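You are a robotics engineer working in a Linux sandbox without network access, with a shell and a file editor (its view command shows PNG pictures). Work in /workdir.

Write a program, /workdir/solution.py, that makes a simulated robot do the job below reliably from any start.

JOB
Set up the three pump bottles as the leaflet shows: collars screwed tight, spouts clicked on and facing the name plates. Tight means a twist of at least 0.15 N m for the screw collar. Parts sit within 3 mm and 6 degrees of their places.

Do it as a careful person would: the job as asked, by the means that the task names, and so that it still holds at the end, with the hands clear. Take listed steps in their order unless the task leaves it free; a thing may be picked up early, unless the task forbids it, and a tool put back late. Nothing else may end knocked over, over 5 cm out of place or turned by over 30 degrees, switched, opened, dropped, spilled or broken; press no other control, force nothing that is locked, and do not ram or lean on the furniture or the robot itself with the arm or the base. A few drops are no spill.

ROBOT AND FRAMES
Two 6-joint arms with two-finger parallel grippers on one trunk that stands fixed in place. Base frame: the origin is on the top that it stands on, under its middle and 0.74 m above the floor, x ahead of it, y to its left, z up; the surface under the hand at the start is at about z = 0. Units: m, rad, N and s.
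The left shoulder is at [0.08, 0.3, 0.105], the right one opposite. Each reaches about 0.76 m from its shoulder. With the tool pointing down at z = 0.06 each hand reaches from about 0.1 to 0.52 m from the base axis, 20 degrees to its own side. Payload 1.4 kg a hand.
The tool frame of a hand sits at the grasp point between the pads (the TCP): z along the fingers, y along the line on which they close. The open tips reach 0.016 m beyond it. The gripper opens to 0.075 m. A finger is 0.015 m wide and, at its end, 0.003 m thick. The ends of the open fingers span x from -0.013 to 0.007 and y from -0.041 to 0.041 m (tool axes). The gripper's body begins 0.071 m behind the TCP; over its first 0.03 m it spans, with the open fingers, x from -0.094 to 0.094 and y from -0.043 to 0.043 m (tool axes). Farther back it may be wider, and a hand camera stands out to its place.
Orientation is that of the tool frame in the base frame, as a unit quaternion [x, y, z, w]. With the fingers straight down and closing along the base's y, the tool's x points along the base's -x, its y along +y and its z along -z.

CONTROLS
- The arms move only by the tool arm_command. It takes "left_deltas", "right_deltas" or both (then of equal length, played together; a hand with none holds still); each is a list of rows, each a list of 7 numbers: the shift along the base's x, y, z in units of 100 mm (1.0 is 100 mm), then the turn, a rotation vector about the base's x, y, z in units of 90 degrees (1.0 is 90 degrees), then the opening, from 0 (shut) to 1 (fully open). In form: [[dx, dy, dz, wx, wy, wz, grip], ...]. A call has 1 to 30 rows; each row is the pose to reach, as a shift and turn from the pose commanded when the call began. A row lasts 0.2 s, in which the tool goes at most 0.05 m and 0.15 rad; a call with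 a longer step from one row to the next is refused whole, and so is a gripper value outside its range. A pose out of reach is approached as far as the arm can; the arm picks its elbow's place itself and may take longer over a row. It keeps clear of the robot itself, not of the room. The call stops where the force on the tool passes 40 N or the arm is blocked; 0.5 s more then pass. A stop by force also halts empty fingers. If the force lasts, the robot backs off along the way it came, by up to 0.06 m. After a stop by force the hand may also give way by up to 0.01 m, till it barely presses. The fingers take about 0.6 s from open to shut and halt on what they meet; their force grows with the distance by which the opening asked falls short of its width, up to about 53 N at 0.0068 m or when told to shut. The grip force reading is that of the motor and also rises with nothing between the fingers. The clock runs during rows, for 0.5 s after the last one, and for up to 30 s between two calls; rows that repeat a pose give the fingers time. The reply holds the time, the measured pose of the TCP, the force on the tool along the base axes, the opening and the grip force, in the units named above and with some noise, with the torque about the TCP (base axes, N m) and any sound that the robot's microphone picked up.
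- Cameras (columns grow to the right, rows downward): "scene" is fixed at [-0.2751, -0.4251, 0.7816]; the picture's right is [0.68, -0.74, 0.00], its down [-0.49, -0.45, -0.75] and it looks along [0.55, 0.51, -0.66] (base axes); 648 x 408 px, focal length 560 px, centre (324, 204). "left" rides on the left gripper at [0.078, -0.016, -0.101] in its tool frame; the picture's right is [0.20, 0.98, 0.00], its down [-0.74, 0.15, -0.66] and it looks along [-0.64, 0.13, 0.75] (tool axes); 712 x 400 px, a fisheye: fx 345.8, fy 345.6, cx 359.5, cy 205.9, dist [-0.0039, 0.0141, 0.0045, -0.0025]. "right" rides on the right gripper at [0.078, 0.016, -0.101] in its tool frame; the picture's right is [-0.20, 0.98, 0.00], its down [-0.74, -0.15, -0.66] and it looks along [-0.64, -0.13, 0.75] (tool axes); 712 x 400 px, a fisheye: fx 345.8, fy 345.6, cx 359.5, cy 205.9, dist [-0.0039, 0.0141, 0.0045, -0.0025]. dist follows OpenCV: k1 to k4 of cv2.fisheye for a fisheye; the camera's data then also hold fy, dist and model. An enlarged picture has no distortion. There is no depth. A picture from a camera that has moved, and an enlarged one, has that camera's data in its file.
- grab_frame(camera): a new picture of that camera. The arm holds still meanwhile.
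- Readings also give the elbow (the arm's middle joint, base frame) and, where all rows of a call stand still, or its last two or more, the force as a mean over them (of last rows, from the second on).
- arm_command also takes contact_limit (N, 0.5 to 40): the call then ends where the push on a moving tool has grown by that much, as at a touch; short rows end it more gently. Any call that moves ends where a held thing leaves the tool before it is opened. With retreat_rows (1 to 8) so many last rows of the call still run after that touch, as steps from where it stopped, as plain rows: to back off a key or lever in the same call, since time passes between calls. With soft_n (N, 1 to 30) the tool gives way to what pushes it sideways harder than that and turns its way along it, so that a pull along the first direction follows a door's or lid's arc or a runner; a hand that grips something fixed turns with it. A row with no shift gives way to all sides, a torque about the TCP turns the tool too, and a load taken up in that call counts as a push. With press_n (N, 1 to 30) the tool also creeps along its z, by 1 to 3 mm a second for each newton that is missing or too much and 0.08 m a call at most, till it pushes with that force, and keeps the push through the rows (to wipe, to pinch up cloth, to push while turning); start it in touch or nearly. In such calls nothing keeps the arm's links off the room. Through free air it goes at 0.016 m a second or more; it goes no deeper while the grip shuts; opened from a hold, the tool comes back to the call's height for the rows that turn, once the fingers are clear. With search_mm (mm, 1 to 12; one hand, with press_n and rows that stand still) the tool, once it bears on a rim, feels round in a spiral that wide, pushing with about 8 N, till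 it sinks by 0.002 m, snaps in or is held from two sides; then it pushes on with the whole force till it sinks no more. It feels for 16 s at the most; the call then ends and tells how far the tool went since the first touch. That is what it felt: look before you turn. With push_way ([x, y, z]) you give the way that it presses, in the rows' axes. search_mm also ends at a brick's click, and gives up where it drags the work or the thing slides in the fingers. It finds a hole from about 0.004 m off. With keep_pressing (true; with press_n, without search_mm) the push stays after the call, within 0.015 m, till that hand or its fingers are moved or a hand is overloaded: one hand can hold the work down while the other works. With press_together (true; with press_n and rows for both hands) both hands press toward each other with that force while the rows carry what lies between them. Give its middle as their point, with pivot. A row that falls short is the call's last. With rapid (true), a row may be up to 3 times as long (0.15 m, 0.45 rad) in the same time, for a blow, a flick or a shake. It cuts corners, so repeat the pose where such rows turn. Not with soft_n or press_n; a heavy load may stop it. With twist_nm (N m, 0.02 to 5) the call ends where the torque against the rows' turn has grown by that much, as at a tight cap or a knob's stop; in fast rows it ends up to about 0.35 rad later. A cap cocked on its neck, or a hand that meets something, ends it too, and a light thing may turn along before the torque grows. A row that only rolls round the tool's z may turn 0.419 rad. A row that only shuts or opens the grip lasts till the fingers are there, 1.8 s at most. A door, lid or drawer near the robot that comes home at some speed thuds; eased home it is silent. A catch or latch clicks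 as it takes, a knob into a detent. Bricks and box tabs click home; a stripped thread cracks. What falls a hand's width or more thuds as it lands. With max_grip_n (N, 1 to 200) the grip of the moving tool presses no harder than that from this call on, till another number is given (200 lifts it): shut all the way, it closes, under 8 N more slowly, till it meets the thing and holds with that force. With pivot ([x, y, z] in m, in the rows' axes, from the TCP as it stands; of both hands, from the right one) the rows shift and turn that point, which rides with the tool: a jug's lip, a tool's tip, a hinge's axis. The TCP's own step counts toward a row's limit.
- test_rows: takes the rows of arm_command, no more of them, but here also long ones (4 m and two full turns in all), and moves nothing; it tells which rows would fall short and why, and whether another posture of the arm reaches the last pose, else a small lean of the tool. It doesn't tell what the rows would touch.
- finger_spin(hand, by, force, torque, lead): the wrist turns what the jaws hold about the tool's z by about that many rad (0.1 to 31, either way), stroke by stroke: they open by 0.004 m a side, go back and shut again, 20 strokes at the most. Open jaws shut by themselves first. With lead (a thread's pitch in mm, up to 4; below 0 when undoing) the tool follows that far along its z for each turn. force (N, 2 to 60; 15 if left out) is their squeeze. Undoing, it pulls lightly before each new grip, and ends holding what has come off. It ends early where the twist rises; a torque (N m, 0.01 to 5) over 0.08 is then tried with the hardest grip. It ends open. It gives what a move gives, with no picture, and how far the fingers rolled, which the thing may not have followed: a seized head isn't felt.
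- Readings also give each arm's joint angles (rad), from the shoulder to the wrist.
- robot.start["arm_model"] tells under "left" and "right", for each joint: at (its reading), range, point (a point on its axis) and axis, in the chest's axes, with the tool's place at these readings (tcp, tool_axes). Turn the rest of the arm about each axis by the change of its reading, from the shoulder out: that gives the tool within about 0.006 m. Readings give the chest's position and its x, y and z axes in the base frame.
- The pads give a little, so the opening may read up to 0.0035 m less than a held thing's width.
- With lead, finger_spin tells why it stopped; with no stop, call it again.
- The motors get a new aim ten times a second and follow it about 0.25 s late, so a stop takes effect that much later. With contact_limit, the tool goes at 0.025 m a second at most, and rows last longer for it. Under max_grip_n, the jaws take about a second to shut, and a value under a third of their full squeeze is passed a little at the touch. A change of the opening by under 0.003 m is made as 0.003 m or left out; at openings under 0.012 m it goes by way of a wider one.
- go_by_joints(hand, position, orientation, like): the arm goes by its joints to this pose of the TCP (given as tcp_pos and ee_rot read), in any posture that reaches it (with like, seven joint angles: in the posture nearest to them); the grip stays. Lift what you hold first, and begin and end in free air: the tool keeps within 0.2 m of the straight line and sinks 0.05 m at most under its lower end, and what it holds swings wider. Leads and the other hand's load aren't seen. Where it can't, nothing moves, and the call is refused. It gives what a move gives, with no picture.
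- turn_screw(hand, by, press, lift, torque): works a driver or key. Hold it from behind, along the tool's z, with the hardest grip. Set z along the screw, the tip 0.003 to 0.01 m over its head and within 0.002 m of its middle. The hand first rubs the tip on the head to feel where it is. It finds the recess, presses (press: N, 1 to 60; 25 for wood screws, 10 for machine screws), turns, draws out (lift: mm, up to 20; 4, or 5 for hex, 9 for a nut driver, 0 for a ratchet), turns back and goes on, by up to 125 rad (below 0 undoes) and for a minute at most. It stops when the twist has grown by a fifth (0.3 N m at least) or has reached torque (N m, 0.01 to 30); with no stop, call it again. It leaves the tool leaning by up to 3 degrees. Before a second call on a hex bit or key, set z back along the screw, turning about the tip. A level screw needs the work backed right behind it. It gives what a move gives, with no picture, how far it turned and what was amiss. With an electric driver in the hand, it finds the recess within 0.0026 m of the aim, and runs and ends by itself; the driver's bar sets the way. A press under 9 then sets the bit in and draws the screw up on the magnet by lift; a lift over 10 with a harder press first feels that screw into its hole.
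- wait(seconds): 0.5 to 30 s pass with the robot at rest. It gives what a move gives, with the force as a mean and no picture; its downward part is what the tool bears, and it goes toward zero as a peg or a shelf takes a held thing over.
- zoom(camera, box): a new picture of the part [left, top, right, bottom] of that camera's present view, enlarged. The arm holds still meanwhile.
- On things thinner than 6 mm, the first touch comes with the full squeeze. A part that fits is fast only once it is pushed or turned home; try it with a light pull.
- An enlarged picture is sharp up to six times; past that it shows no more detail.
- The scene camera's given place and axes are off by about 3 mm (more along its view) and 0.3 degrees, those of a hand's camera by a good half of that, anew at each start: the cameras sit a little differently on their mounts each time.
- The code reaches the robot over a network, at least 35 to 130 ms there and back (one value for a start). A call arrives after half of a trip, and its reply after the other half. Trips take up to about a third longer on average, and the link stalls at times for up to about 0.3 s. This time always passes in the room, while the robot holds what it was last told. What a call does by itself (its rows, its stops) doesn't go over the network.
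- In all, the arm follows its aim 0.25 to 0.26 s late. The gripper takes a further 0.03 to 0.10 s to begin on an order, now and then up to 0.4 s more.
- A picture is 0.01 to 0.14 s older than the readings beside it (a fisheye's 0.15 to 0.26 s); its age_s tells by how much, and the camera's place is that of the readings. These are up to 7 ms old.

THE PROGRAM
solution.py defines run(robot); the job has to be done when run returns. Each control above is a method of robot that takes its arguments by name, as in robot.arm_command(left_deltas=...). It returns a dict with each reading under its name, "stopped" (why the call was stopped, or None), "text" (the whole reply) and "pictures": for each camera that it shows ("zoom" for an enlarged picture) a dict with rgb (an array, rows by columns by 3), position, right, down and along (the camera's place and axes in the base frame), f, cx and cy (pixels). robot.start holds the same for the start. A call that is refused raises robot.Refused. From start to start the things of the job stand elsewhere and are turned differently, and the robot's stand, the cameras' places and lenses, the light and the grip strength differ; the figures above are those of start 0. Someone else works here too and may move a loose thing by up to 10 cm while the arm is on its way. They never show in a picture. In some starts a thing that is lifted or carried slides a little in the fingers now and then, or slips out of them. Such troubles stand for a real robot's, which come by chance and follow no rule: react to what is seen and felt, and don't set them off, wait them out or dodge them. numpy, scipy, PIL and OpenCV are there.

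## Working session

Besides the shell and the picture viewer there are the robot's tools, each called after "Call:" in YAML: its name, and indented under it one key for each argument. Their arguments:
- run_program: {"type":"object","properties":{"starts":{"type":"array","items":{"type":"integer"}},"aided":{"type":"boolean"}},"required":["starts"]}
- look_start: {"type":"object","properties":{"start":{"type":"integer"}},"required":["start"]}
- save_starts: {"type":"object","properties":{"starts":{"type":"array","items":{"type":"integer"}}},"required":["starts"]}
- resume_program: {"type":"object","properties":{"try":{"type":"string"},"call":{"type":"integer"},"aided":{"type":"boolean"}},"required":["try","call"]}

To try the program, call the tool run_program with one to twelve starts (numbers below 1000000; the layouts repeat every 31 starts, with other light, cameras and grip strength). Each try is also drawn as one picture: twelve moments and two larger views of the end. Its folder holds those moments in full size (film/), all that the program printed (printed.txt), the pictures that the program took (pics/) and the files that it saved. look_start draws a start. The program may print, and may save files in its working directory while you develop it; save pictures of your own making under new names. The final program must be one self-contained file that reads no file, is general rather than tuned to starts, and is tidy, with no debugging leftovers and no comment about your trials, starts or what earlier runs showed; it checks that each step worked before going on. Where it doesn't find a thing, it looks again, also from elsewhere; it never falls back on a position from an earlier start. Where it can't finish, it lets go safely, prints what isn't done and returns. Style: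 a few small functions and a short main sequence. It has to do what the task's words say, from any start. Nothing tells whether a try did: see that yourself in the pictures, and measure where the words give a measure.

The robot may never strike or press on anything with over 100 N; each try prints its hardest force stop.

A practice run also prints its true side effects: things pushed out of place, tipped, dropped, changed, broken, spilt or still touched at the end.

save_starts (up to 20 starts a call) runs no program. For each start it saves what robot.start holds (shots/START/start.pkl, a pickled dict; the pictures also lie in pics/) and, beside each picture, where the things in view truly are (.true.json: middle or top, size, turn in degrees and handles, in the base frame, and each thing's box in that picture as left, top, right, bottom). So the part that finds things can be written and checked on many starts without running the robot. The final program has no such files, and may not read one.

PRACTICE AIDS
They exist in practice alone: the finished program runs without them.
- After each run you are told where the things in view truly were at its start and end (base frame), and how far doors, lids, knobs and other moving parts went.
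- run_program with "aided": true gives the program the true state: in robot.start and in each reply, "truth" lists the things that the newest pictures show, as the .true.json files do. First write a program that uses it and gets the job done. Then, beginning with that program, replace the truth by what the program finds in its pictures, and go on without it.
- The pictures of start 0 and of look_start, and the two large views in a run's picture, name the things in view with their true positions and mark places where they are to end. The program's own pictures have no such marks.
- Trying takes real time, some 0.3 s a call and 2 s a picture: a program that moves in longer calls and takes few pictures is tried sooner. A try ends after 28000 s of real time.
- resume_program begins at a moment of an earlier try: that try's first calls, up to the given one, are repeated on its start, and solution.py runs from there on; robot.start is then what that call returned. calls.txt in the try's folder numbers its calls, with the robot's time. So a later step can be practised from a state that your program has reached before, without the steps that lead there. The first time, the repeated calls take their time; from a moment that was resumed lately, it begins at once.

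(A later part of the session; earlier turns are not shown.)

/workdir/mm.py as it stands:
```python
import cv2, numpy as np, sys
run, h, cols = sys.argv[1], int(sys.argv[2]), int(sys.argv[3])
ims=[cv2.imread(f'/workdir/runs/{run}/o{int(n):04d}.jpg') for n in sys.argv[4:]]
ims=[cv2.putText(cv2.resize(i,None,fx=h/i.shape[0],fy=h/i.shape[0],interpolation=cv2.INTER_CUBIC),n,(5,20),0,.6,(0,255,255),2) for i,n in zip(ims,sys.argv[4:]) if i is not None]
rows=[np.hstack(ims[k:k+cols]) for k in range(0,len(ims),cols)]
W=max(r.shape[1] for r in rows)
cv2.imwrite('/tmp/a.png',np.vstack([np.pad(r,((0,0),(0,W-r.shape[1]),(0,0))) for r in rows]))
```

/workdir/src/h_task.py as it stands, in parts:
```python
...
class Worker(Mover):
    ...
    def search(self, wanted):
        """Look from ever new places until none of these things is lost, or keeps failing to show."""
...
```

View /tmp/b.png

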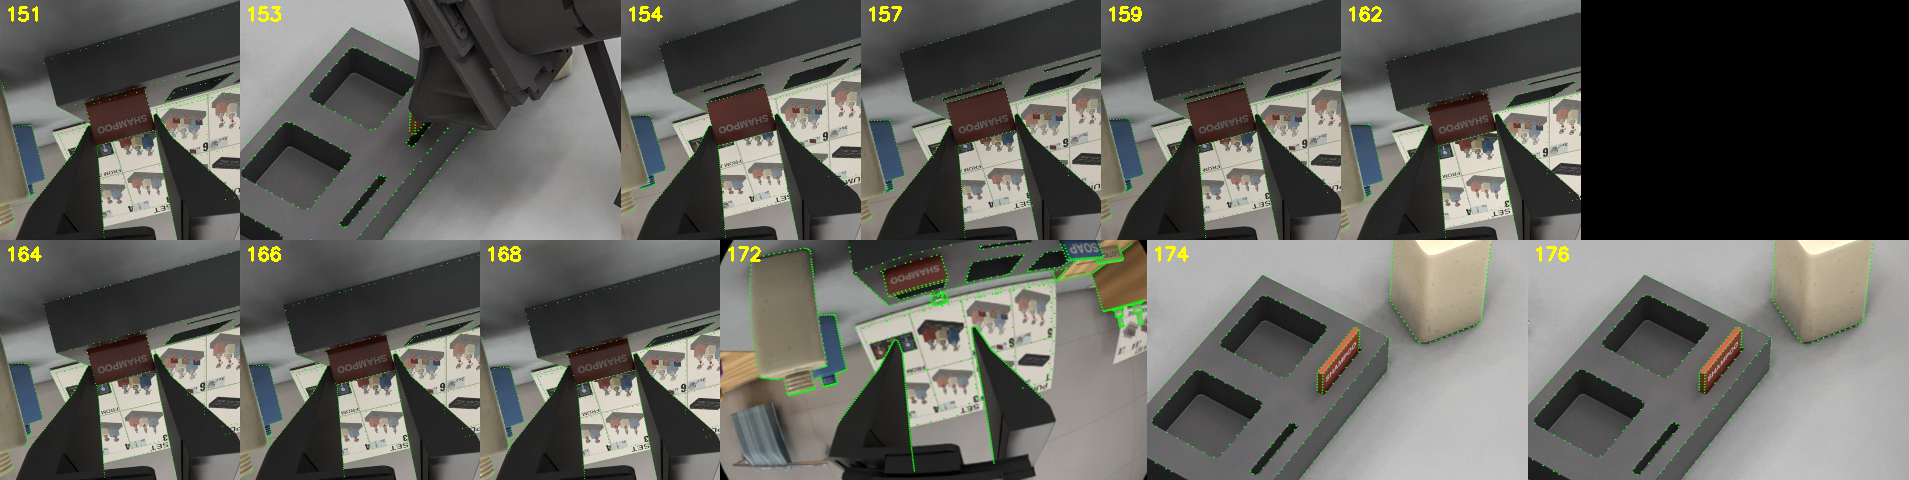

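View /tmp/a.png

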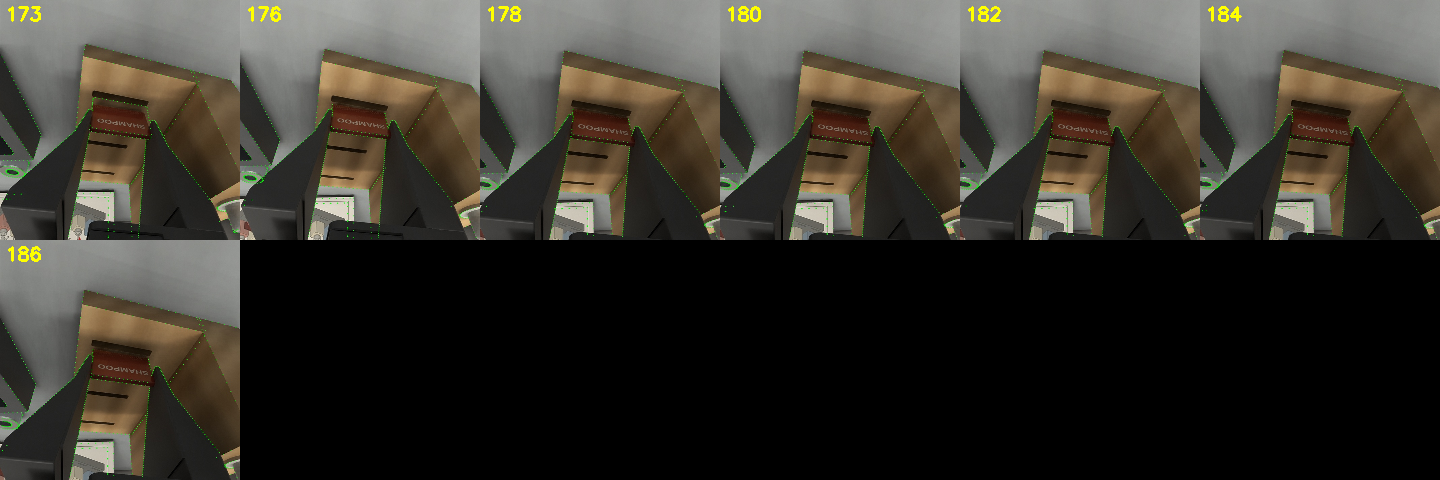

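```bash
cd /workdir && awk '$1>=179 && $1<=200' runs/060_start197/printed.txt | cut -c1-150; grep ODD runs/060_start197/printed.txt | head -3; python3 mm.py 060_start197 240 5 $(ls runs/060_start197 | grep -o 'o01[789][0-9]' | tr -d o | awk '$1>=179 && $1<=196{print $1+0}'); python3 - <<'PY'
import glob, re, numpy as np
E=[];Lo=[]
for f in sorted(glob.glob('runs/04[5-9]*/printed.txt')+glob.glob('runs/05[01]*/printed.txt')):
    on=False
    for l in open(f):
        if 'PICK' in l: on='name plate' in l
        for k,A in ('entered',E),('lowered',Lo):
            if on and k in l: A.append([float(x) for x in re.search(r'\[([^]]*)\]',l)[1].split()])
for A in E,Lo:
    A=np.array(A); print(len(A), np.sort(abs(A[:,0]))[-8:], np.sort(abs(A[:,1]))[-5:], np.sort(A[:,2])[-10:])
PY
```

```text
 179   look l w [ 2.7  1.1  0.5  0.5  0.1 -0.3] tr59 fi88 fi95 tr50 ~tr91 tr91 ra84 ~ra86 ra84 pu50 pu63 sp54 na75 ~na85 na75
 180   look l z [ 0.3  0.  -0.1 -0.   0.1  0. ] fi100 fi98 tr89 ra75 pu76 na85
 182   look l w [ 0.3 -0.3 -0.2  0.2  0.2  0. ] tr74 fi84 fi94 tr94 ra78 ~ra77 ra78 pu79 na18! ~na33! na18! na95
 183   look l z [ 0.1  0.  -0.1 -0.1 -0.  -0. ] fi91 fi99 tr92 ra75 na14! ~na23! na14!
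 183  359.4   clasp [ 0.7 -4.   0.9  0.5 -0.2 -0.1] w 54.0
 183  359.4   RECOVER ['regrasp:1372', 'bad:1986', 'pick:1437', 'clasp:1417']
 185  364.4   VERIFY name plate 2 | TRUE [360.  31.  34.] foot 8 yaw -71 tilt 64 est [357.  36.]
 188   look r w [ 0.9 -1.1  0.3  0.1  0.2 -0.4] tr68 fi98 fi88 tr100 ra92 bo69 bo55 pu76 pu61 sp39! na15! na93 na85
 189   look r w [ 0.1 -0.1  0.  -0.  -0.  -0. ] tr73 fi97 fi88 tr100 ra93 bo69 bo56 pu77 pu61 sp41! na19! ~na13! na19! na93 na83
 190   look r z [ 0.5 -0.5 -0.2 -0.1 -0.1 -0.1] fi100 tr100 ra79 pu100 na13! ~na17! na13!
 190  376.4   VERIFIED False
 191   look s w  tr90 ra87 bo95 bo33? bo91 pu78 pu75 pu73 co95 co96 sp66 sp62 na67
 193   look r w [0.2 1.8 0.  0.  0.5 0. ] tr70 fi95 fi89 tr89 ra88 bo89 bo89 bo100 pu58 pu67 pu33! co84 sp46! sp83 sp10? na64 na87
 195   look r w [ 0.6 -2.2  0.9 -0.4 -0.6  0. ] tr87? fi73 fi89 ra85 ~ra86 ra85 pu78 co97 co86 co84
 198   look r w [ 0.2 -0.7 -0.2 -0.   0.2  0. ] tr79? fi94 fi89 bo91 sp74
 200   look r w [ 0.8 -0.1 -0.2  0.1  0.1 -0. ] tr72 fi88 fi89 tr92 ra87 bo99 bo95 pu50 pu52 sp54 sp45! na64 na91
       ODD cream name plate [360.  31.  34.] foot 8 yaw -71 tilt 64 off 6
       ODD cream name plate [360.  31.  34.] foot 8 yaw -71 tilt 64 off 114
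       ODD cream name plate [360.  31.  34.] foot 8 yaw -71 tilt 64 off 112
125 [1.1 1.1 1.3 1.5 1.7 1.7 1.8 2.9] [0.9 0.9 1.  1.1 2.2] [-4.4 -4.3 -4.3 -4.3 -4.3 -4.2 -4.1 -4.  -3.7  0.5]
124 [1.3 1.4 1.4 1.5 1.5 1.6 2.6 3. ] [1.2 1.3 1.4 1.4 2. ] [1.8 1.8 1.8 1.8 1.9 1.9 2.  3.6 4.3 4.7]
```

View /tmp/a.png

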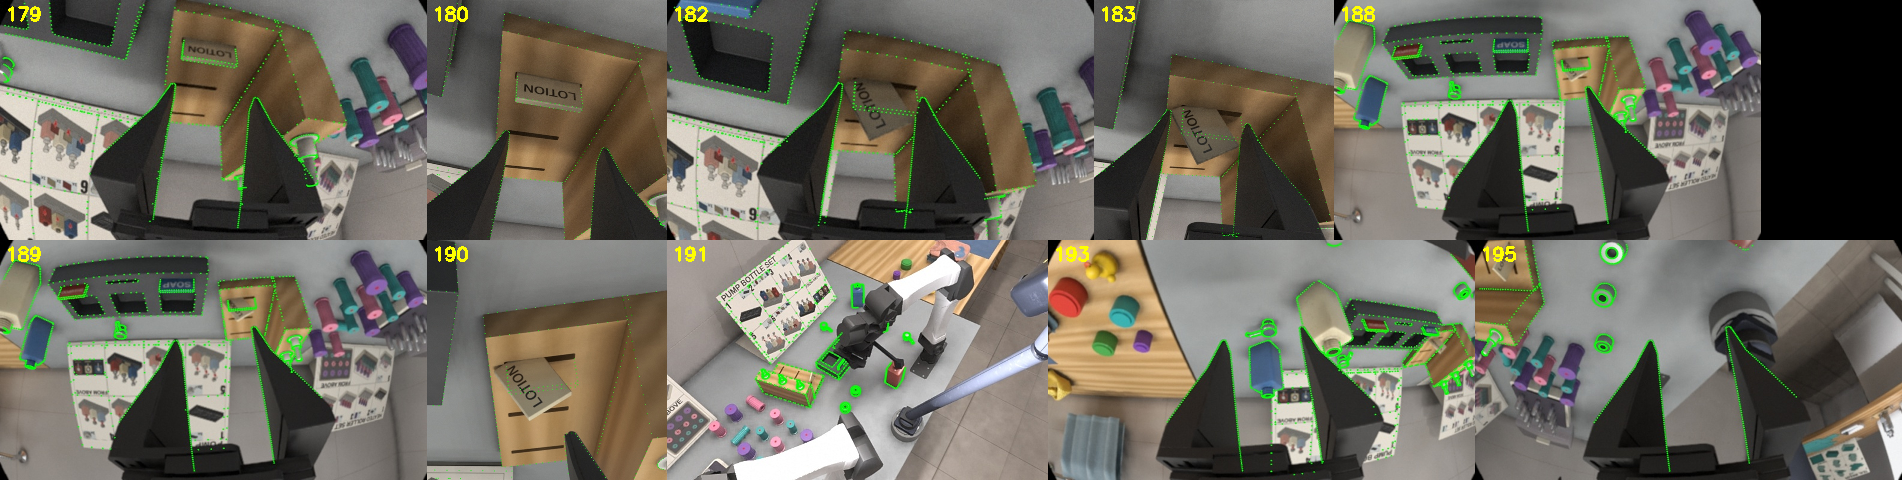

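```bash
cd /workdir; wc -l src/*; cat final.sh; cat src/h_task.py
```

```text
   94 src/a_geometry.py
  224 src/b_shapes.py
   97 src/c_belief.py
  184 src/d_vision.py
  158 src/e_arm.py
  218 src/f_world.py
  258 src/g_motion.py
  396 src/h_task.py
  184 src/i_job.py
 1813 total
#!/bin/bash
# final build: the sources without the note hooks
cd /workdir
python3 - <<'PY'
import glob, re
text = ''.join(open(f).read() for f in sorted(glob.glob('src/[a-z]_*.py')))
text = text.replace("    def note(self, *a):\n        pass\n\n", '')
text = ''.join(l for l in text.splitlines(True) if not l.strip().startswith('self.note('))
text = re.sub(r'\n+(# -{20,})', r'\n\n\n\1', text)
open('solution.py', 'w').write(text.rstrip('\n') + '\n')
PY
python3 -m py_compile solution.py && wc -l solution.py; grep -n 'note\|truth\|open(\|pickle' solution.py; python3 -m pyflakes solution.py 2>/dev/null
# ---------------------------------------------------------------- handling parts

class Seat(collections.namedtuple('Seat', 'parent rest clear gates')):
    """Where a part belongs on its parent, and the height over that at which it is well clear.

    Each gate is the height of a rim that it has to pass, how deep it then sinks, and its play there."""

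    def pose(self, height=0):
        return raised(self.parent.pose() @ self.rest if self.parent else self.rest, height)

    def height(self, thing):
        return (thing.pose() - self.pose())[2, 3]

    def skew(self, thing):
        return heading(inv(self.pose()) @ thing.pose())


SPIRAL = .7 * np.sqrt(np.r_[0, :14]) * np.exp(2.4j * np.arange(15))
PITCH, SCREWED, THREAD = .003 / (2 * np.pi), .0928, 4 * np.pi


class Worker(Mover):
    origin = target = patience = None

    def survey(self):
        """Find everything, and let each arm learn its errors from views of the tray."""
        self.search(self.things[:3])
        for arm, thing in itertools.product(self.arms, (self.tray, self.rack)):
            self.look(self.view([arm], thing.halo()))
        self.search(self.things)

    def search(self, wanted):
        """Look from ever new places until none of these things is lost, or keeps failing to show."""
        unseen = []
        for _ in range(14):
            for thing in self.known():
                if thing.misses > 2 and thing.parent is None:
                    self.verify(thing)
            if all(thing.known() for thing in wanted):
                return
            if len(unseen) < 8:
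                unseen = lattice(self.region(), .015, .01)
                unseen = unseen[gaps(np.c_[unseen, unseen[:, 2]], self.solids()) > .005]
                picture = self.look()
            else:
                picture = self.look(self.view(self.arms, unseen))
            self.discover(picture)
            unseen = unseen[~self.covered(picture, unseen)]
            for thing in [thing for thing in self.lost() if not thing.sought.upright][:1]:
                for merit, T in self.traces(picture, thing, self.region())[:1]:
                    if merit > .55:
                        self.examine(thing, apply(T, thing.shape.middle[None])[0])
        if not all(thing.known() for thing in wanted):
            raise Trouble(f'found no {self.lost()[0].name}')

    def examine(self, thing, point, reach=.06):
        """Find out if and how a fallen thing lies near the point, which takes views from three sides.

        A guess that is upside down has its top out of sight, so it has to agree the better."""
        shots, guesses = [], []
        for k in range(3):
            arm = self.view(self.arms, point + (reach - .02) * FACES, [view for _, view in shots])
            self.look(arm)
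            picture = self.shoot(arm, point, reach + .04)
            shots.append((picture, inv(picture.pose())))
            guesses += [(k, T) for _, T in self.traces(picture, thing, point[:2] + [[-reach], [reach]])[:6]]
        results = [self.reconcile(shots[k:] + shots[:k], thing.sought, T) for k, T in guesses]
        merit, T = max(results + [(0, np.eye(4))], key=lambda result: result[0] + .08 * result[1][2, 2])
        if merit > (.7 if thing.tints else .6):
            thing.put(None, T, doubt(2, 2, 2, 2))
            self.measure(picture, thing)

    def turn_costs(self, arm, seat):
        """The cost of putting the held thing on the seat, for each way that it may be turned there."""
        thing = arm.held
        return self.ease(arm, thing, seat.pose() @ thing.shape.turns @ inv(thing.seen_from(arm)()), seat.clear, -.003)

    def reaches(self, thing, seat):
        tools = seat.pose() @ thing.shape.grasps[:len(TILTS)]
        return np.isfinite([self.ease(arm, thing, tools, seat.clear) for arm in self.arms]).any()

    def plan(self, thing, seat, start=None):
        """The least cost of taking the thing to the seat, from its place or another, with the arm and the grasp."""
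        shape = thing.shape
        if start is None and thing.parent in self.arms:
            return self.turn_costs(thing.parent, seat).min(), thing.parent, None
        ends = ((thing if start is None else start).pose() @ shape.lean, shape.rise), (seat.pose(), seat.clear)
        grasps = shape.grasps[:len(TILTS)] if is_upright(ends[0][0]) else shape.grasps
        rough = shape.roughness[:len(grasps)]
        here, there = (np.array([self.ease(arm, thing, T @ grasps, rise) for arm in self.arms]) for T, rise in ends)
        total = here + (there.min(-1, keepdims=True) if shape.symmetric else there)
        total += np.where(rough, np.inf if seat.parent else 5 + rough, 0)
        total += .5 * np.array([norm(arm.q - PARKED) < .2 for arm in self.arms])[:, None, None]
        k, *grasp = np.unravel_index(total.argmin(), total.shape)
        return total.min(), self.arms[k], grasps[tuple(grasp)]

    def spare_seats(self, thing):
        """Some free places for the thing: a plate or pump stands in the rack, the rest on the table.

        What has fallen over may also be laid down."""
        shape, spots = thing.shape, lattice(self.home[:2, 3] + [[-.2, -.25], [.12, .25]], .02, .02)
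        spots = self.rng.permutation(spots[gaps(np.c_[spots, np.full(len(spots), .07)], self.solids(thing)) > 0])
        places = [at(x, y, 0, self.rng.uniform(0, 2 * np.pi)) for x, y, _ in spots[:80]]
        seats = [Seat(None, place, .02, []) for place in places]
        if shape in (PLATE, PUMP):
            seats = ([Seat(self.rack, slot, .025, [(.01, .006, .001)]) for slot in RACK_SLOTS] if shape is PLATE else
                     [Seat(self.rack, hole, .103, [(.088, .007, .004)]) for hole in RACK_HOLES])
            taken = [other.pose() for other in self.known() if other.parent is self.rack and other is not thing]
            seats = [seat for seat in seats if all(norm((T - seat.pose())[:2, 3]) > .03 for T in taken)]
        if not is_upright(thing.pose()):
            lying = shape.tipped(0, (95 if shape is COLLAR else 90) * DEG)
            seats += [Seat(None, place @ lying, .02, []) for place in places]
        if not seats:
            raise Trouble(f'no free place for the {thing.name}')
        return seats

    def stopover(self, thing, seat):
        """A place where the thing can be taken up anew, in a way that suits the seat, or else stands."""
        def cost(spare):
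            there = self.plan(thing, spare)[0]
            return there if np.isinf(there) else there + min(self.plan(thing, seat, spare)[0], 60 - 20 * is_upright(spare.rest))
        return min(self.spare_seats(thing), key=cost)

    def make_room(self, thing):
        """Set the loose part that is nearest to the thing aside, far from it."""
        loose = [other for other in self.known() if other.parent is None and other is not thing and isinstance(other.shape, Part)]
        near = [other for other in loose if norm(other.middle() - thing.middle()) < .13]
        if not near:
            raise Trouble(f'the {thing.name} is out of reach')
        other = min(near, key=lambda other: gaps(placed(raised(thing.pose(), .02), thing.shape.balls), other.solids()).min())
        self.move(other, min(self.spare_seats(other), key=lambda seat: (
            self.plan(other, seat)[0] + 20 * (norm(seat.pose()[:3, 3] - thing.middle()) < .18))))

    def regrasp(self, thing, seat):
        """Make it easier to take the thing to the seat."""
        spare = self.stopover(thing, seat)
        if np.isinf(self.plan(thing, spare)[0]):
            return self.make_room(thing)
        self.move(thing, spare)
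        if thing.shape is SPOUT:
            self.gauge(thing, [])

    def gauge(self, thing, used):
        """Measure anew how the thing is turned, from a view that then counts as used.  True if it showed."""
        arm = self.view(self.arms, thing.halo(), used, from_above=True)
        used.append(inv(self.look(arm).pose()))
        thing.loosen(SKEWED)
        return self.look(arm, thing.middle()).found[thing]

    def spot(self, arm, thing, slack=None):
        """Measure the thing with the arm's camera, or the scene's.  False if its place shows without it."""
        verdicts, slack = [], slack if slack is not None else NUDGED if thing.parent else PUSHED
        for point in None, thing.middle():
            verdicts.append(self.look(arm, point, slacks={thing: slack}).found[thing])
            if verdicts[-1]:
                return True
        return False not in verdicts

    def inspect(self, arm, thing, slack=None):
        if not self.spot(arm, thing, slack):
            raise Trouble(f'the {thing.name} is not where it was', thing)

    def verify(self, thing):
        """Look for a missing thing from a good place.  What isn't there, it or what bears it, is lost."""
        arm = self.view([arm for arm in self.arms if arm.held] or self.arms, thing.halo())
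        for suspect in thing.base(), thing:
            there, suspect.misses = self.spot(arm, suspect), 0
            if not there:
                return self.lose(suspect)

    def approach(self, arm, thing, grasp):
        """Bring the open fingers around the thing, from above and along its sides."""
        across, arm.opening = (thing.pose() @ grasp)[:3, 1], thing.shape.gape
        back = BACK * unit([0, 0, 1] - across * (0 if is_upright(thing.pose(), 3) else across[2]))
        self.travel(arm, arm.joints_for(pose(back) @ thing.pose() @ grasp))
        self.inspect(arm, thing)
        self.look(arm, thing.middle())
        self.glide(arm, arm.pose(), pose(.7 * back) @ thing.pose() @ grasp, thing.pose() @ grasp, speed=.25)

    def clasp(self, arm, thing, grasp, force):
        """Centre the fingers on the thing and shut them."""
        shape = thing.shape
        for _ in range(3):
            self.inspect(arm, thing)
            goal = pose((thing.pose() @ shape.centre)[:3, 3])
            if self.settle(arm, goal, inv(thing.pose() @ grasp) @ goal, doubt(.8, .7, 1, 5 if shape.round else 1.5)):
                break
        self.grip(arm, 0, force)
        if not shape.least < arm.width < shape.width + .003:
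            raise Trouble(f'no hold on the {thing.name}')

    def hold(self, arm, thing, grasp):
        """From now on the thing rides with the hand, which has centred and squared it."""
        shape, arm.held = thing.shape, thing
        thing.attach(arm, doubt(1, .5, 1, 2))
        self.belief.fade(thing.block, shape.seen, doubt(tilt=.1))
        square = shape.centre @ at(yaw=np.arctan2(-grasp[0, 1], grasp[1, 1]))
        roll, yaw = 2.5 if shape is PLATE else .4, .5 if shape in (BOTTLE, PLATE_BY_FACES) else 60
        self.belief.pin(lambda X: inv(square) @ grasp @ thing.seen_from(arm)(X) @ square,
                        np.array([1, .3 * MM, 1, roll * DEG, 1, yaw * DEG]))

    def pick(self, arm, thing, grasp):
        self.approach(arm, thing, thing.shape.lean @ grasp)
        self.clasp(arm, thing, thing.shape.lean @ grasp, thing.shape.force)
        self.hold(arm, thing, grasp)
        self.patience = 2 if thing.shape is PLATE else len(SPIRAL)
        self.lift(arm, thing.shape.rise)

    def check_pitch(self, arm):
        """A plate held by its edges can swing between the fingers, which only a view from the side tells."""
        plate, self.patience = arm.held, 5
        self.show(arm)
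        self.look(arm)
        plate.loosen(SWUNG)
        self.look(None, plate.middle(), .04)
        plate.attach(arm, doubt(2, 2, 2, 2))
        self.belief.fade(plate.block, PLATE.seen, doubt(tilt=.1))
        self.check_hold(arm)

    def check_hold(self, arm, jolt=1):
        """Measure how the held thing sits in the fingers, where its foot may have shifted by some mm."""
        thing = arm.held
        thing.loosen(jolt * thing.shape.seen * doubt(.3, .3, min(2, .06 / thing.shape.centre[2, 3]), .5))
        if self.look(arm, thing.middle()).found[thing] is False or arm.width < thing.shape.least:
            raise Trouble(f'the {thing.name} has slipped')

    def aim(self, arm, seat, height):
        """The tool pose that holds the thing at that height over its seat."""
        return seat.pose(height) @ inv(arm.held.seen_from(arm)())

    def carry(self, arm, seat):
        """Take the held thing over its seat, turned as suits the arm best.  Returns the seat so turned."""
        thing = arm.held
        self.check_hold(arm)
        costs = self.turn_costs(arm, seat)
        if np.isinf(costs.min()):
            raise Trouble('out of reach')
        seat = seat._replace(rest=seat.rest @ thing.shape.turns[costs.argmin()])
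        self.travel(arm, arm.joints_for(self.aim(arm, seat, seat.clear)))
        found = self.look(arm).found
        if seat.parent and not found[seat.parent.base()]:
            self.inspect(None, seat.parent.base())
        self.check_hold(arm)
        return seat

    def line_up(self, arm, seat, rim, tolerance, offset):
        """Hold the thing just over the rim, off its middle by the offset x + iy."""
        self.glide(arm, arm.pose(), self.aim(arm, seat, rim + .006), speed=.2)
        shift = at(offset.real, offset.imag)
        self.look(None, seat.pose(rim)[:3, 3], .06)
        for _ in range(3):
            self.check_hold(arm, .15)
            if self.settle(arm, shift @ seat.pose(rim), arm.held.seen_from(arm)(), tolerance, .004):
                break

    def enter(self, arm, seat, rim, depth, play):
        """Let the held thing sink that deep past the rim, trying all around if it is blocked."""
        tolerance = doubt(play / MM / 3, 1.5, 1, 5 if arm.held.shape.round else 1)
        for offset in SPIRAL[:self.patience] * play * np.exp(2j * np.pi * self.rng.random()):
            self.line_up(arm, seat, rim, tolerance, offset)
            for _ in range(2):
                if seat.height(arm.held) > rim - .7 * depth:
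                    self.sink(arm, seat.height(arm.held) - rim + depth)
            self.check_hold(arm)
            if seat.height(arm.held) < rim - depth / 2:
                return
            arm.held.loosen(doubt(tilt=.7))
            for bearer in filter(None, (seat.parent, seat.parent.parent)):
                bearer.loosen(doubt(.5))
            self.belief.fade(arm.wobble, 1, 2 * WOBBLE)
        raise Trouble(f'the {arm.held.name} does not go in')

    def lower(self, arm, seat):
        """Let the held thing down on its seat."""
        for push in 0, 0, 2, 5, 8:
            height = seat.height(arm.held)
            if height < .002:
                return
            self.glide(arm, arm.pose(), self.aim(arm, seat, max(height - .04, 0)), speed=.2, push=push)
            self.check_hold(arm)
        if seat.height(arm.held) > .007:
            raise Trouble(f'the {arm.held.name} does not go down')

    def release(self, arm, seat, allowed=.0025):
        """Let go, back off, and see that the thing is down on its seat, which then holds it upright."""
        thing, arm.held = arm.held, None
        thing.put(seat.parent, seat.rest, SEATED)
        self.grip(arm, thing.shape.gape - .003)
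        self.lift(arm)
        self.inspect(arm, thing, SLID)
        if is_upright(seat.rest):
            if seat.height(thing) > allowed:
                raise Trouble(f'the {thing.name} does not sit right')
            if seat.height(thing) < -.002 or not is_upright(thing.pose(), 2):
                thing.put(seat.parent, seat.rest, SEATED)

    def click(self, arm, seat):
        """Press the spout ever harder till it snaps.  It is let go in any case, as lifting it might lift the bottle."""
        with contextlib.suppress(Trouble):
            for push in range(10, 40, 5):
                if not self.snapped:
                    self.press(arm, push)
        try:
            self.release(arm, seat, .0008)
        except Trouble:
            if not self.snapped:
                raise

    def swivel(self, spout, seat):
        """Turn the spout on its pump, by more than its skew, as the wrist gives and the bottle and the tray follow a little."""
        cost, arm, grasp = self.plan(spout, seat)
        if np.isinf(cost):
            raise Trouble('the spout is out of reach')
        self.approach(arm, spout, grasp)
        self.clasp(arm, spout, grasp, SPOUT.force)
        turns = at(yaw=np.linspace(0, -1.4 * seat.skew(spout), 4))
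        self.glide(arm, *spout.pose() @ turns @ inv(spout.pose()) @ arm.pose(), speed=.2, push=4)
        self.grip(arm, SPOUT.gape)
        self.lift(arm)
        seat.parent.parent.loosen(doubt(.5, 0, 0, 3))
        self.tray.loosen(doubt(.5, 0, 0, 1))

    def move(self, thing, seat):
        """Take the thing to the seat."""
        if thing.parent not in self.arms:
            cost, arm, grasp = self.plan(thing, seat)
            if np.isinf(cost):
                raise Trouble(f'the {thing.name} is out of reach')
            self.origin = Seat(thing.parent, thing.rest, 0, [])
            self.pick(arm, thing, grasp)
        arm, self.target, self.snapped = thing.parent, seat, False
        seat = self.carry(arm, seat)
        for gate in seat.gates:
            self.enter(arm, seat, *gate)
        if thing.shape is SPOUT and seat.parent:
            return self.click(arm, seat)
        self.lower(arm, seat)
        self.release(arm, seat)

    def longest_stroke(self, collar):
        """The arm that can turn the collar farthest in one go, its first grasp and the angle."""
        circles = COLLAR.centre @ pointing(np.arange(270, -270, -10) * DEG, TILTS[4:9, None]) @ at(z=-.007)
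        strokes = [(arm, run[2:-1]) for arm in self.arms for circle in circles
                   for run in np.split(circle, np.flatnonzero(np.isinf(self.ease(arm, collar, collar.pose() @ circle, 0))))]
        arm, grasps = max(strokes, key=lambda stroke: len(stroke[1]))
        if len(grasps) < 5:
            raise Trouble('the collar is out of reach')
        return arm, grasps[0], min(len(grasps) - 1, 17) * 10 * DEG

    def wind(self, arm, collar, span):
        """Turn the gripped collar clockwise by up to that angle.  Returns the angle, and whether it got tight.

        The last of the thread goes in small steps, after each of which the twist is read.  The joints' friction
        shows in it, so it has to pass the twist wanted by far, or by less for several steps."""
        axis, start = collar.pose(), arm.pose()
        free, angle, excess = (collar.rest[2, 3] - SCREWED) / PITCH - 20 * DEG, 0, 0
        for _ in range(16):
            goal = min(span, max(angle + 5 * DEG, free))
            angles = np.linspace(angle, goal, 2 + int((goal - angle) / .2))
            tools = axis @ at(z=-PITCH * angles, yaw=-angles) @ inv(axis) @ start
            try:
                self.glide(arm, *tools, speed=.9, push=4, twist_nm=.2 if len(angles) > 2 else 1)
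            except Trouble as stop:
                if 'torque grew' not in str(stop):
                    raise
                free = 0
            angle = -heading(arm.pose() @ inv(start))
            excess = max(0, excess + self.reply[arm.name + '_ft_torque'][2] - .25)
            if excess > .12 or goal == span:
                break
        return angle, excess > .12

    def stroke(self, arm, collar, grasp, span):
        """Grip the collar, turn it, let go and swing back.  True once it is tight."""
        self.clasp(arm, collar, grasp, 60)
        angle, tight = self.wind(arm, collar, span)
        self.grip(arm, COLLAR.gape)
        collar.rest = raised(collar.rest, -PITCH * angle)
        collar.loosen(doubt(0, .4))
        collar.parent.loosen(doubt(.5, 0, 0, 1.5))
        self.tray.loosen(doubt(.5, 0, 0, .3))
        self.glide(arm, arm.pose(), *collar.pose() @ at(yaw=np.linspace(-angle, 0, 2 + int(abs(angle) / .2))) @ grasp, speed=.9)
        return tight

    def screw(self, collar, bottle):
        """Turn the collar until it is tight and seen to be down."""
        if collar.parent is not bottle:
            collar.put(bottle, at(z=SCREWED + PITCH * THREAD), doubt(.2, .5, .3))
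        arm, grasp, span = self.longest_stroke(collar)
        self.approach(arm, collar, grasp)
        for _ in range(int(THREAD / span) + 4):
            if self.stroke(arm, collar, grasp, span):
                self.inspect(arm, collar)
                if collar.seen_from(bottle)()[2, 3] < SCREWED + .0015:
                    return self.lift(arm)
        raise Trouble('the collar does not get tight')
```

```bash
cd /workdir; cat src/i_job.py
```

```text
# ---------------------------------------------------------------- the job

class Job(Worker):
    def __init__(self, robot):
        super().__init__(robot)
        self.seated, self.tight, self.facing, self.redone = {}, [], [], collections.Counter()

    def seat(self, shape, colour):
        y = POCKETS[colour] * MM
        if shape is BOTTLE:
            return Seat(self.tray, at(.014, y, .008), .041, [(.0257, .008, .002)])
        if shape is PLATE:
            return Seat(self.tray, at(-.037, y, .022), .027, [(.0117, .006, .001)])
        if shape is PUMP:
            return Seat(self.seated[BOTTLE, colour], at(z=.016), .103, [(.088, .007, .004)])
        pump = self.seated[PUMP, colour]
        if shape is COLLAR:
            return Seat(pump, at(z=.083), .056, [(.026, .008, .003), (.007, .006, .001)])
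        return Seat(pump, at(z=.114, yaw=heading(self.tray.seen_from(pump)()) + np.pi), .025, [(.01, .008, .001)])

    def open_pairs(self, things):
        """Each of the things that isn't seated, with the colour of each free seat that it may take."""
        shape = things[0].kind
        pairs = zip(self.by_colour(things), POCKETS) if shape in (BOTTLE, PLATE) else itertools.product(things, POCKETS)
        return [(thing, colour) for thing, colour in pairs
                if thing not in self.seated.values() and (shape, colour) not in self.seated]

    def install(self, things):
        """Seat the one of the things that is easiest to seat, and return the colour of its seat."""
        self.search(self.things)
        shape = things[0].kind

        def cost(pair):
            return self.plan(pair[0], self.seat(shape, pair[1]))[0]
        pairs = self.open_pairs(things)
        astray = [(thing, colour) for thing, colour in pairs if thing.parent not in (None, self.rack) or thing.sought is not shape]
        thing, colour = min(astray or pairs, key=cost)
        seat = self.seat(shape, colour)
        if thing.shape is PLATE and not self.reaches(thing, seat):
            self.change_grip(thing, seat)
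        for k in range(3):
            if np.isinf(cost((thing, colour))) or (k == 0 and shape is SPOUT and thing.parent in self.arms):
                self.regrasp(thing, seat)
        self.move(thing, seat)
        if shape is PLATE and self.lean(thing, seat) > (1.6 + .15 * self.redone[colour]) * MM:
            self.redone[colour] += 1
            raise Trouble('the name plate leans')
        self.seated[shape, colour] = thing
        return colour

    def change_grip(self, plate, seat):
        """Where the hand has no room in front of a slot, the plate is stood on the table and taken by its faces."""
        twin = copy.copy(plate)
        twin.shape = PLATE_BY_FACES
        if self.reaches(twin, seat):
            self.move(plate, min(self.spare_seats(twin), key=lambda spare: self.plan(plate, spare)[0] + self.plan(twin, seat, spare)[0]))
            plate.shape = twin.shape

    def face(self, colour):
        """See that the nozzle points at the name plate's slot, and turn it if it doesn't."""
        spout, seat, used = self.seated[SPOUT, colour], self.seat(SPOUT, colour), []
        for _ in range(4):
            if self.gauge(spout, used):
                if abs(seat.skew(spout)) < 4.5 * DEG:
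                    return self.facing.append(colour)
                self.swivel(spout, seat)
        raise Trouble('the spout does not face its name plate')

    def lean(self, plate, seat):
        """How far the plate's top is off its slot's middle.  The right arm may hide it from the scene camera."""
        plate.put(self.tray, seat.rest, np.array([1.5 * MM, .7 * MM, .2 * MM, .2 * DEG, 4 * DEG, DEG]))
        verdicts = []
        for posture in SWUNG_OUT, PARKED:
            self.travel(self.arms[1], posture)
            verdicts.append(self.look(None, plate.middle(), .06, {plate: None if plate.shape is PLATE else COCKED}).found[plate])
        if seat.height(plate) > .003:
            raise Trouble('the name plate is cocked')
        x, y, _ = (inv(seat.pose()) @ plate.pose() @ at(z=.032))[:3, 3]
        plate.put(self.tray, seat.rest @ pose((0, y, .006), (0, x / .026, 0)) @ at(z=-.006), doubt(.5, .3, .3, 1))
        if False in verdicts and True not in verdicts:
            raise Trouble('the name plate is not in its slot', plate)
        return abs(x)

    def recover(self, missing):
        """Get the hands into free air, measure the seated parts anew, and find out about what went missing."""
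        for thing in self.seated.values():
            thing.put(thing.parent, thing.rest, SEATED)
        for arm in self.arms:
            thing = arm.held
            if thing and arm.width > thing.shape.least:
                self.relax(arm)
                self.lift(arm, thing.shape.rise)
                if thing.shape is PLATE:
                    self.check_pitch(arm)
            elif norm(arm.q - PARKED) > .2:
                if thing:
                    arm.held = None
                    self.lose(thing)
                self.grip(arm, min(max(arm.opening, arm.width + .012), OPEN))
                self.lift(arm)
                if thing:
                    return self.retrace(thing, np.r_[arm.pose()[:2, 3], .02])
        if missing and missing.known():
            self.verify(missing)

    def retrace(self, thing, below):
        """See if a dropped thing fell back to where it came from, onto the seat that it was bound for, or below."""
        for seat in filter(None, (self.origin, self.target)):
            thing.put(seat.parent, seat.rest, LOOSE)
            if self.look(self.view(self.arms, thing.halo()), thing.middle()).found[thing]:
                return
        self.lose(thing)
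        if not thing.sought.upright:
            self.examine(thing, below, .12)

    def insist(self, step, *arguments):
        """Do the step, and begin it anew after a trouble."""
        last = None
        for arm in self.arms:
            arm.refused = arm.refused[:0]
        for _ in range(8):
            try:
                if last:
                    self.recover(last.missing)
                return step(*arguments)
            except Trouble as trouble:
                print('Trouble:', trouble)
                last = trouble
        raise last

    def tighten(self, colour):
        self.search(self.things)
        self.screw(self.seated[COLLAR, colour], self.seated[BOTTLE, colour])
        self.tight.append(colour)

    def assemble(self, things):
        for _ in POCKETS:
            colour = self.insist(self.install, things)
            if things is self.collars:
                self.insist(self.tighten, colour)
            if things is self.spouts:
                self.insist(self.face, colour)

    def withdraw(self):
        """Set down what is still held, and park."""
        for arm in self.arms:
            if arm.held:
                self.move(arm.held, min(self.spare_seats(arm.held), key=lambda seat: self.plan(arm.held, seat)[0]))
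        for arm in self.arms:
            self.park(arm)

    def let_go(self):
        """The last resort: lower what is held till it touches, and open the hand."""
        for arm in self.arms:
            if arm.held:
                with contextlib.suppress(Trouble):
                    self.glide(arm, arm.pose(), raised(arm.pose(), -arm.held.pose()[2, 3]), speed=.2, contact_limit=20)
                with contextlib.suppress(Trouble):
                    self.grip(arm, arm.held.shape.gape)
                    self.lift(arm)

    def report(self):
        undone = [f'{things[0].name} ({colour})' for things in self.kinds for colour in POCKETS
                  if (things[0].kind, colour) not in self.seated]
        undone += [f'tightening ({colour})' for colour in POCKETS if colour not in self.tight]
        undone += [f'turning the spout ({colour})' for colour in POCKETS if colour not in self.facing]
        print('Not done: ' + ', '.join(undone) if undone else 'The three pump bottles are set up.')


def run(robot):
    job = Job(robot)
    try:
        job.discover(job.shoot())
        job.unfold()
        job.insist(job.survey)
        for things in job.kinds:
            job.assemble(things)
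    except Trouble as trouble:
        print('Giving up:', trouble)
    try:
        job.insist(job.withdraw)
    except Trouble:
        job.let_go()
    job.report()
```

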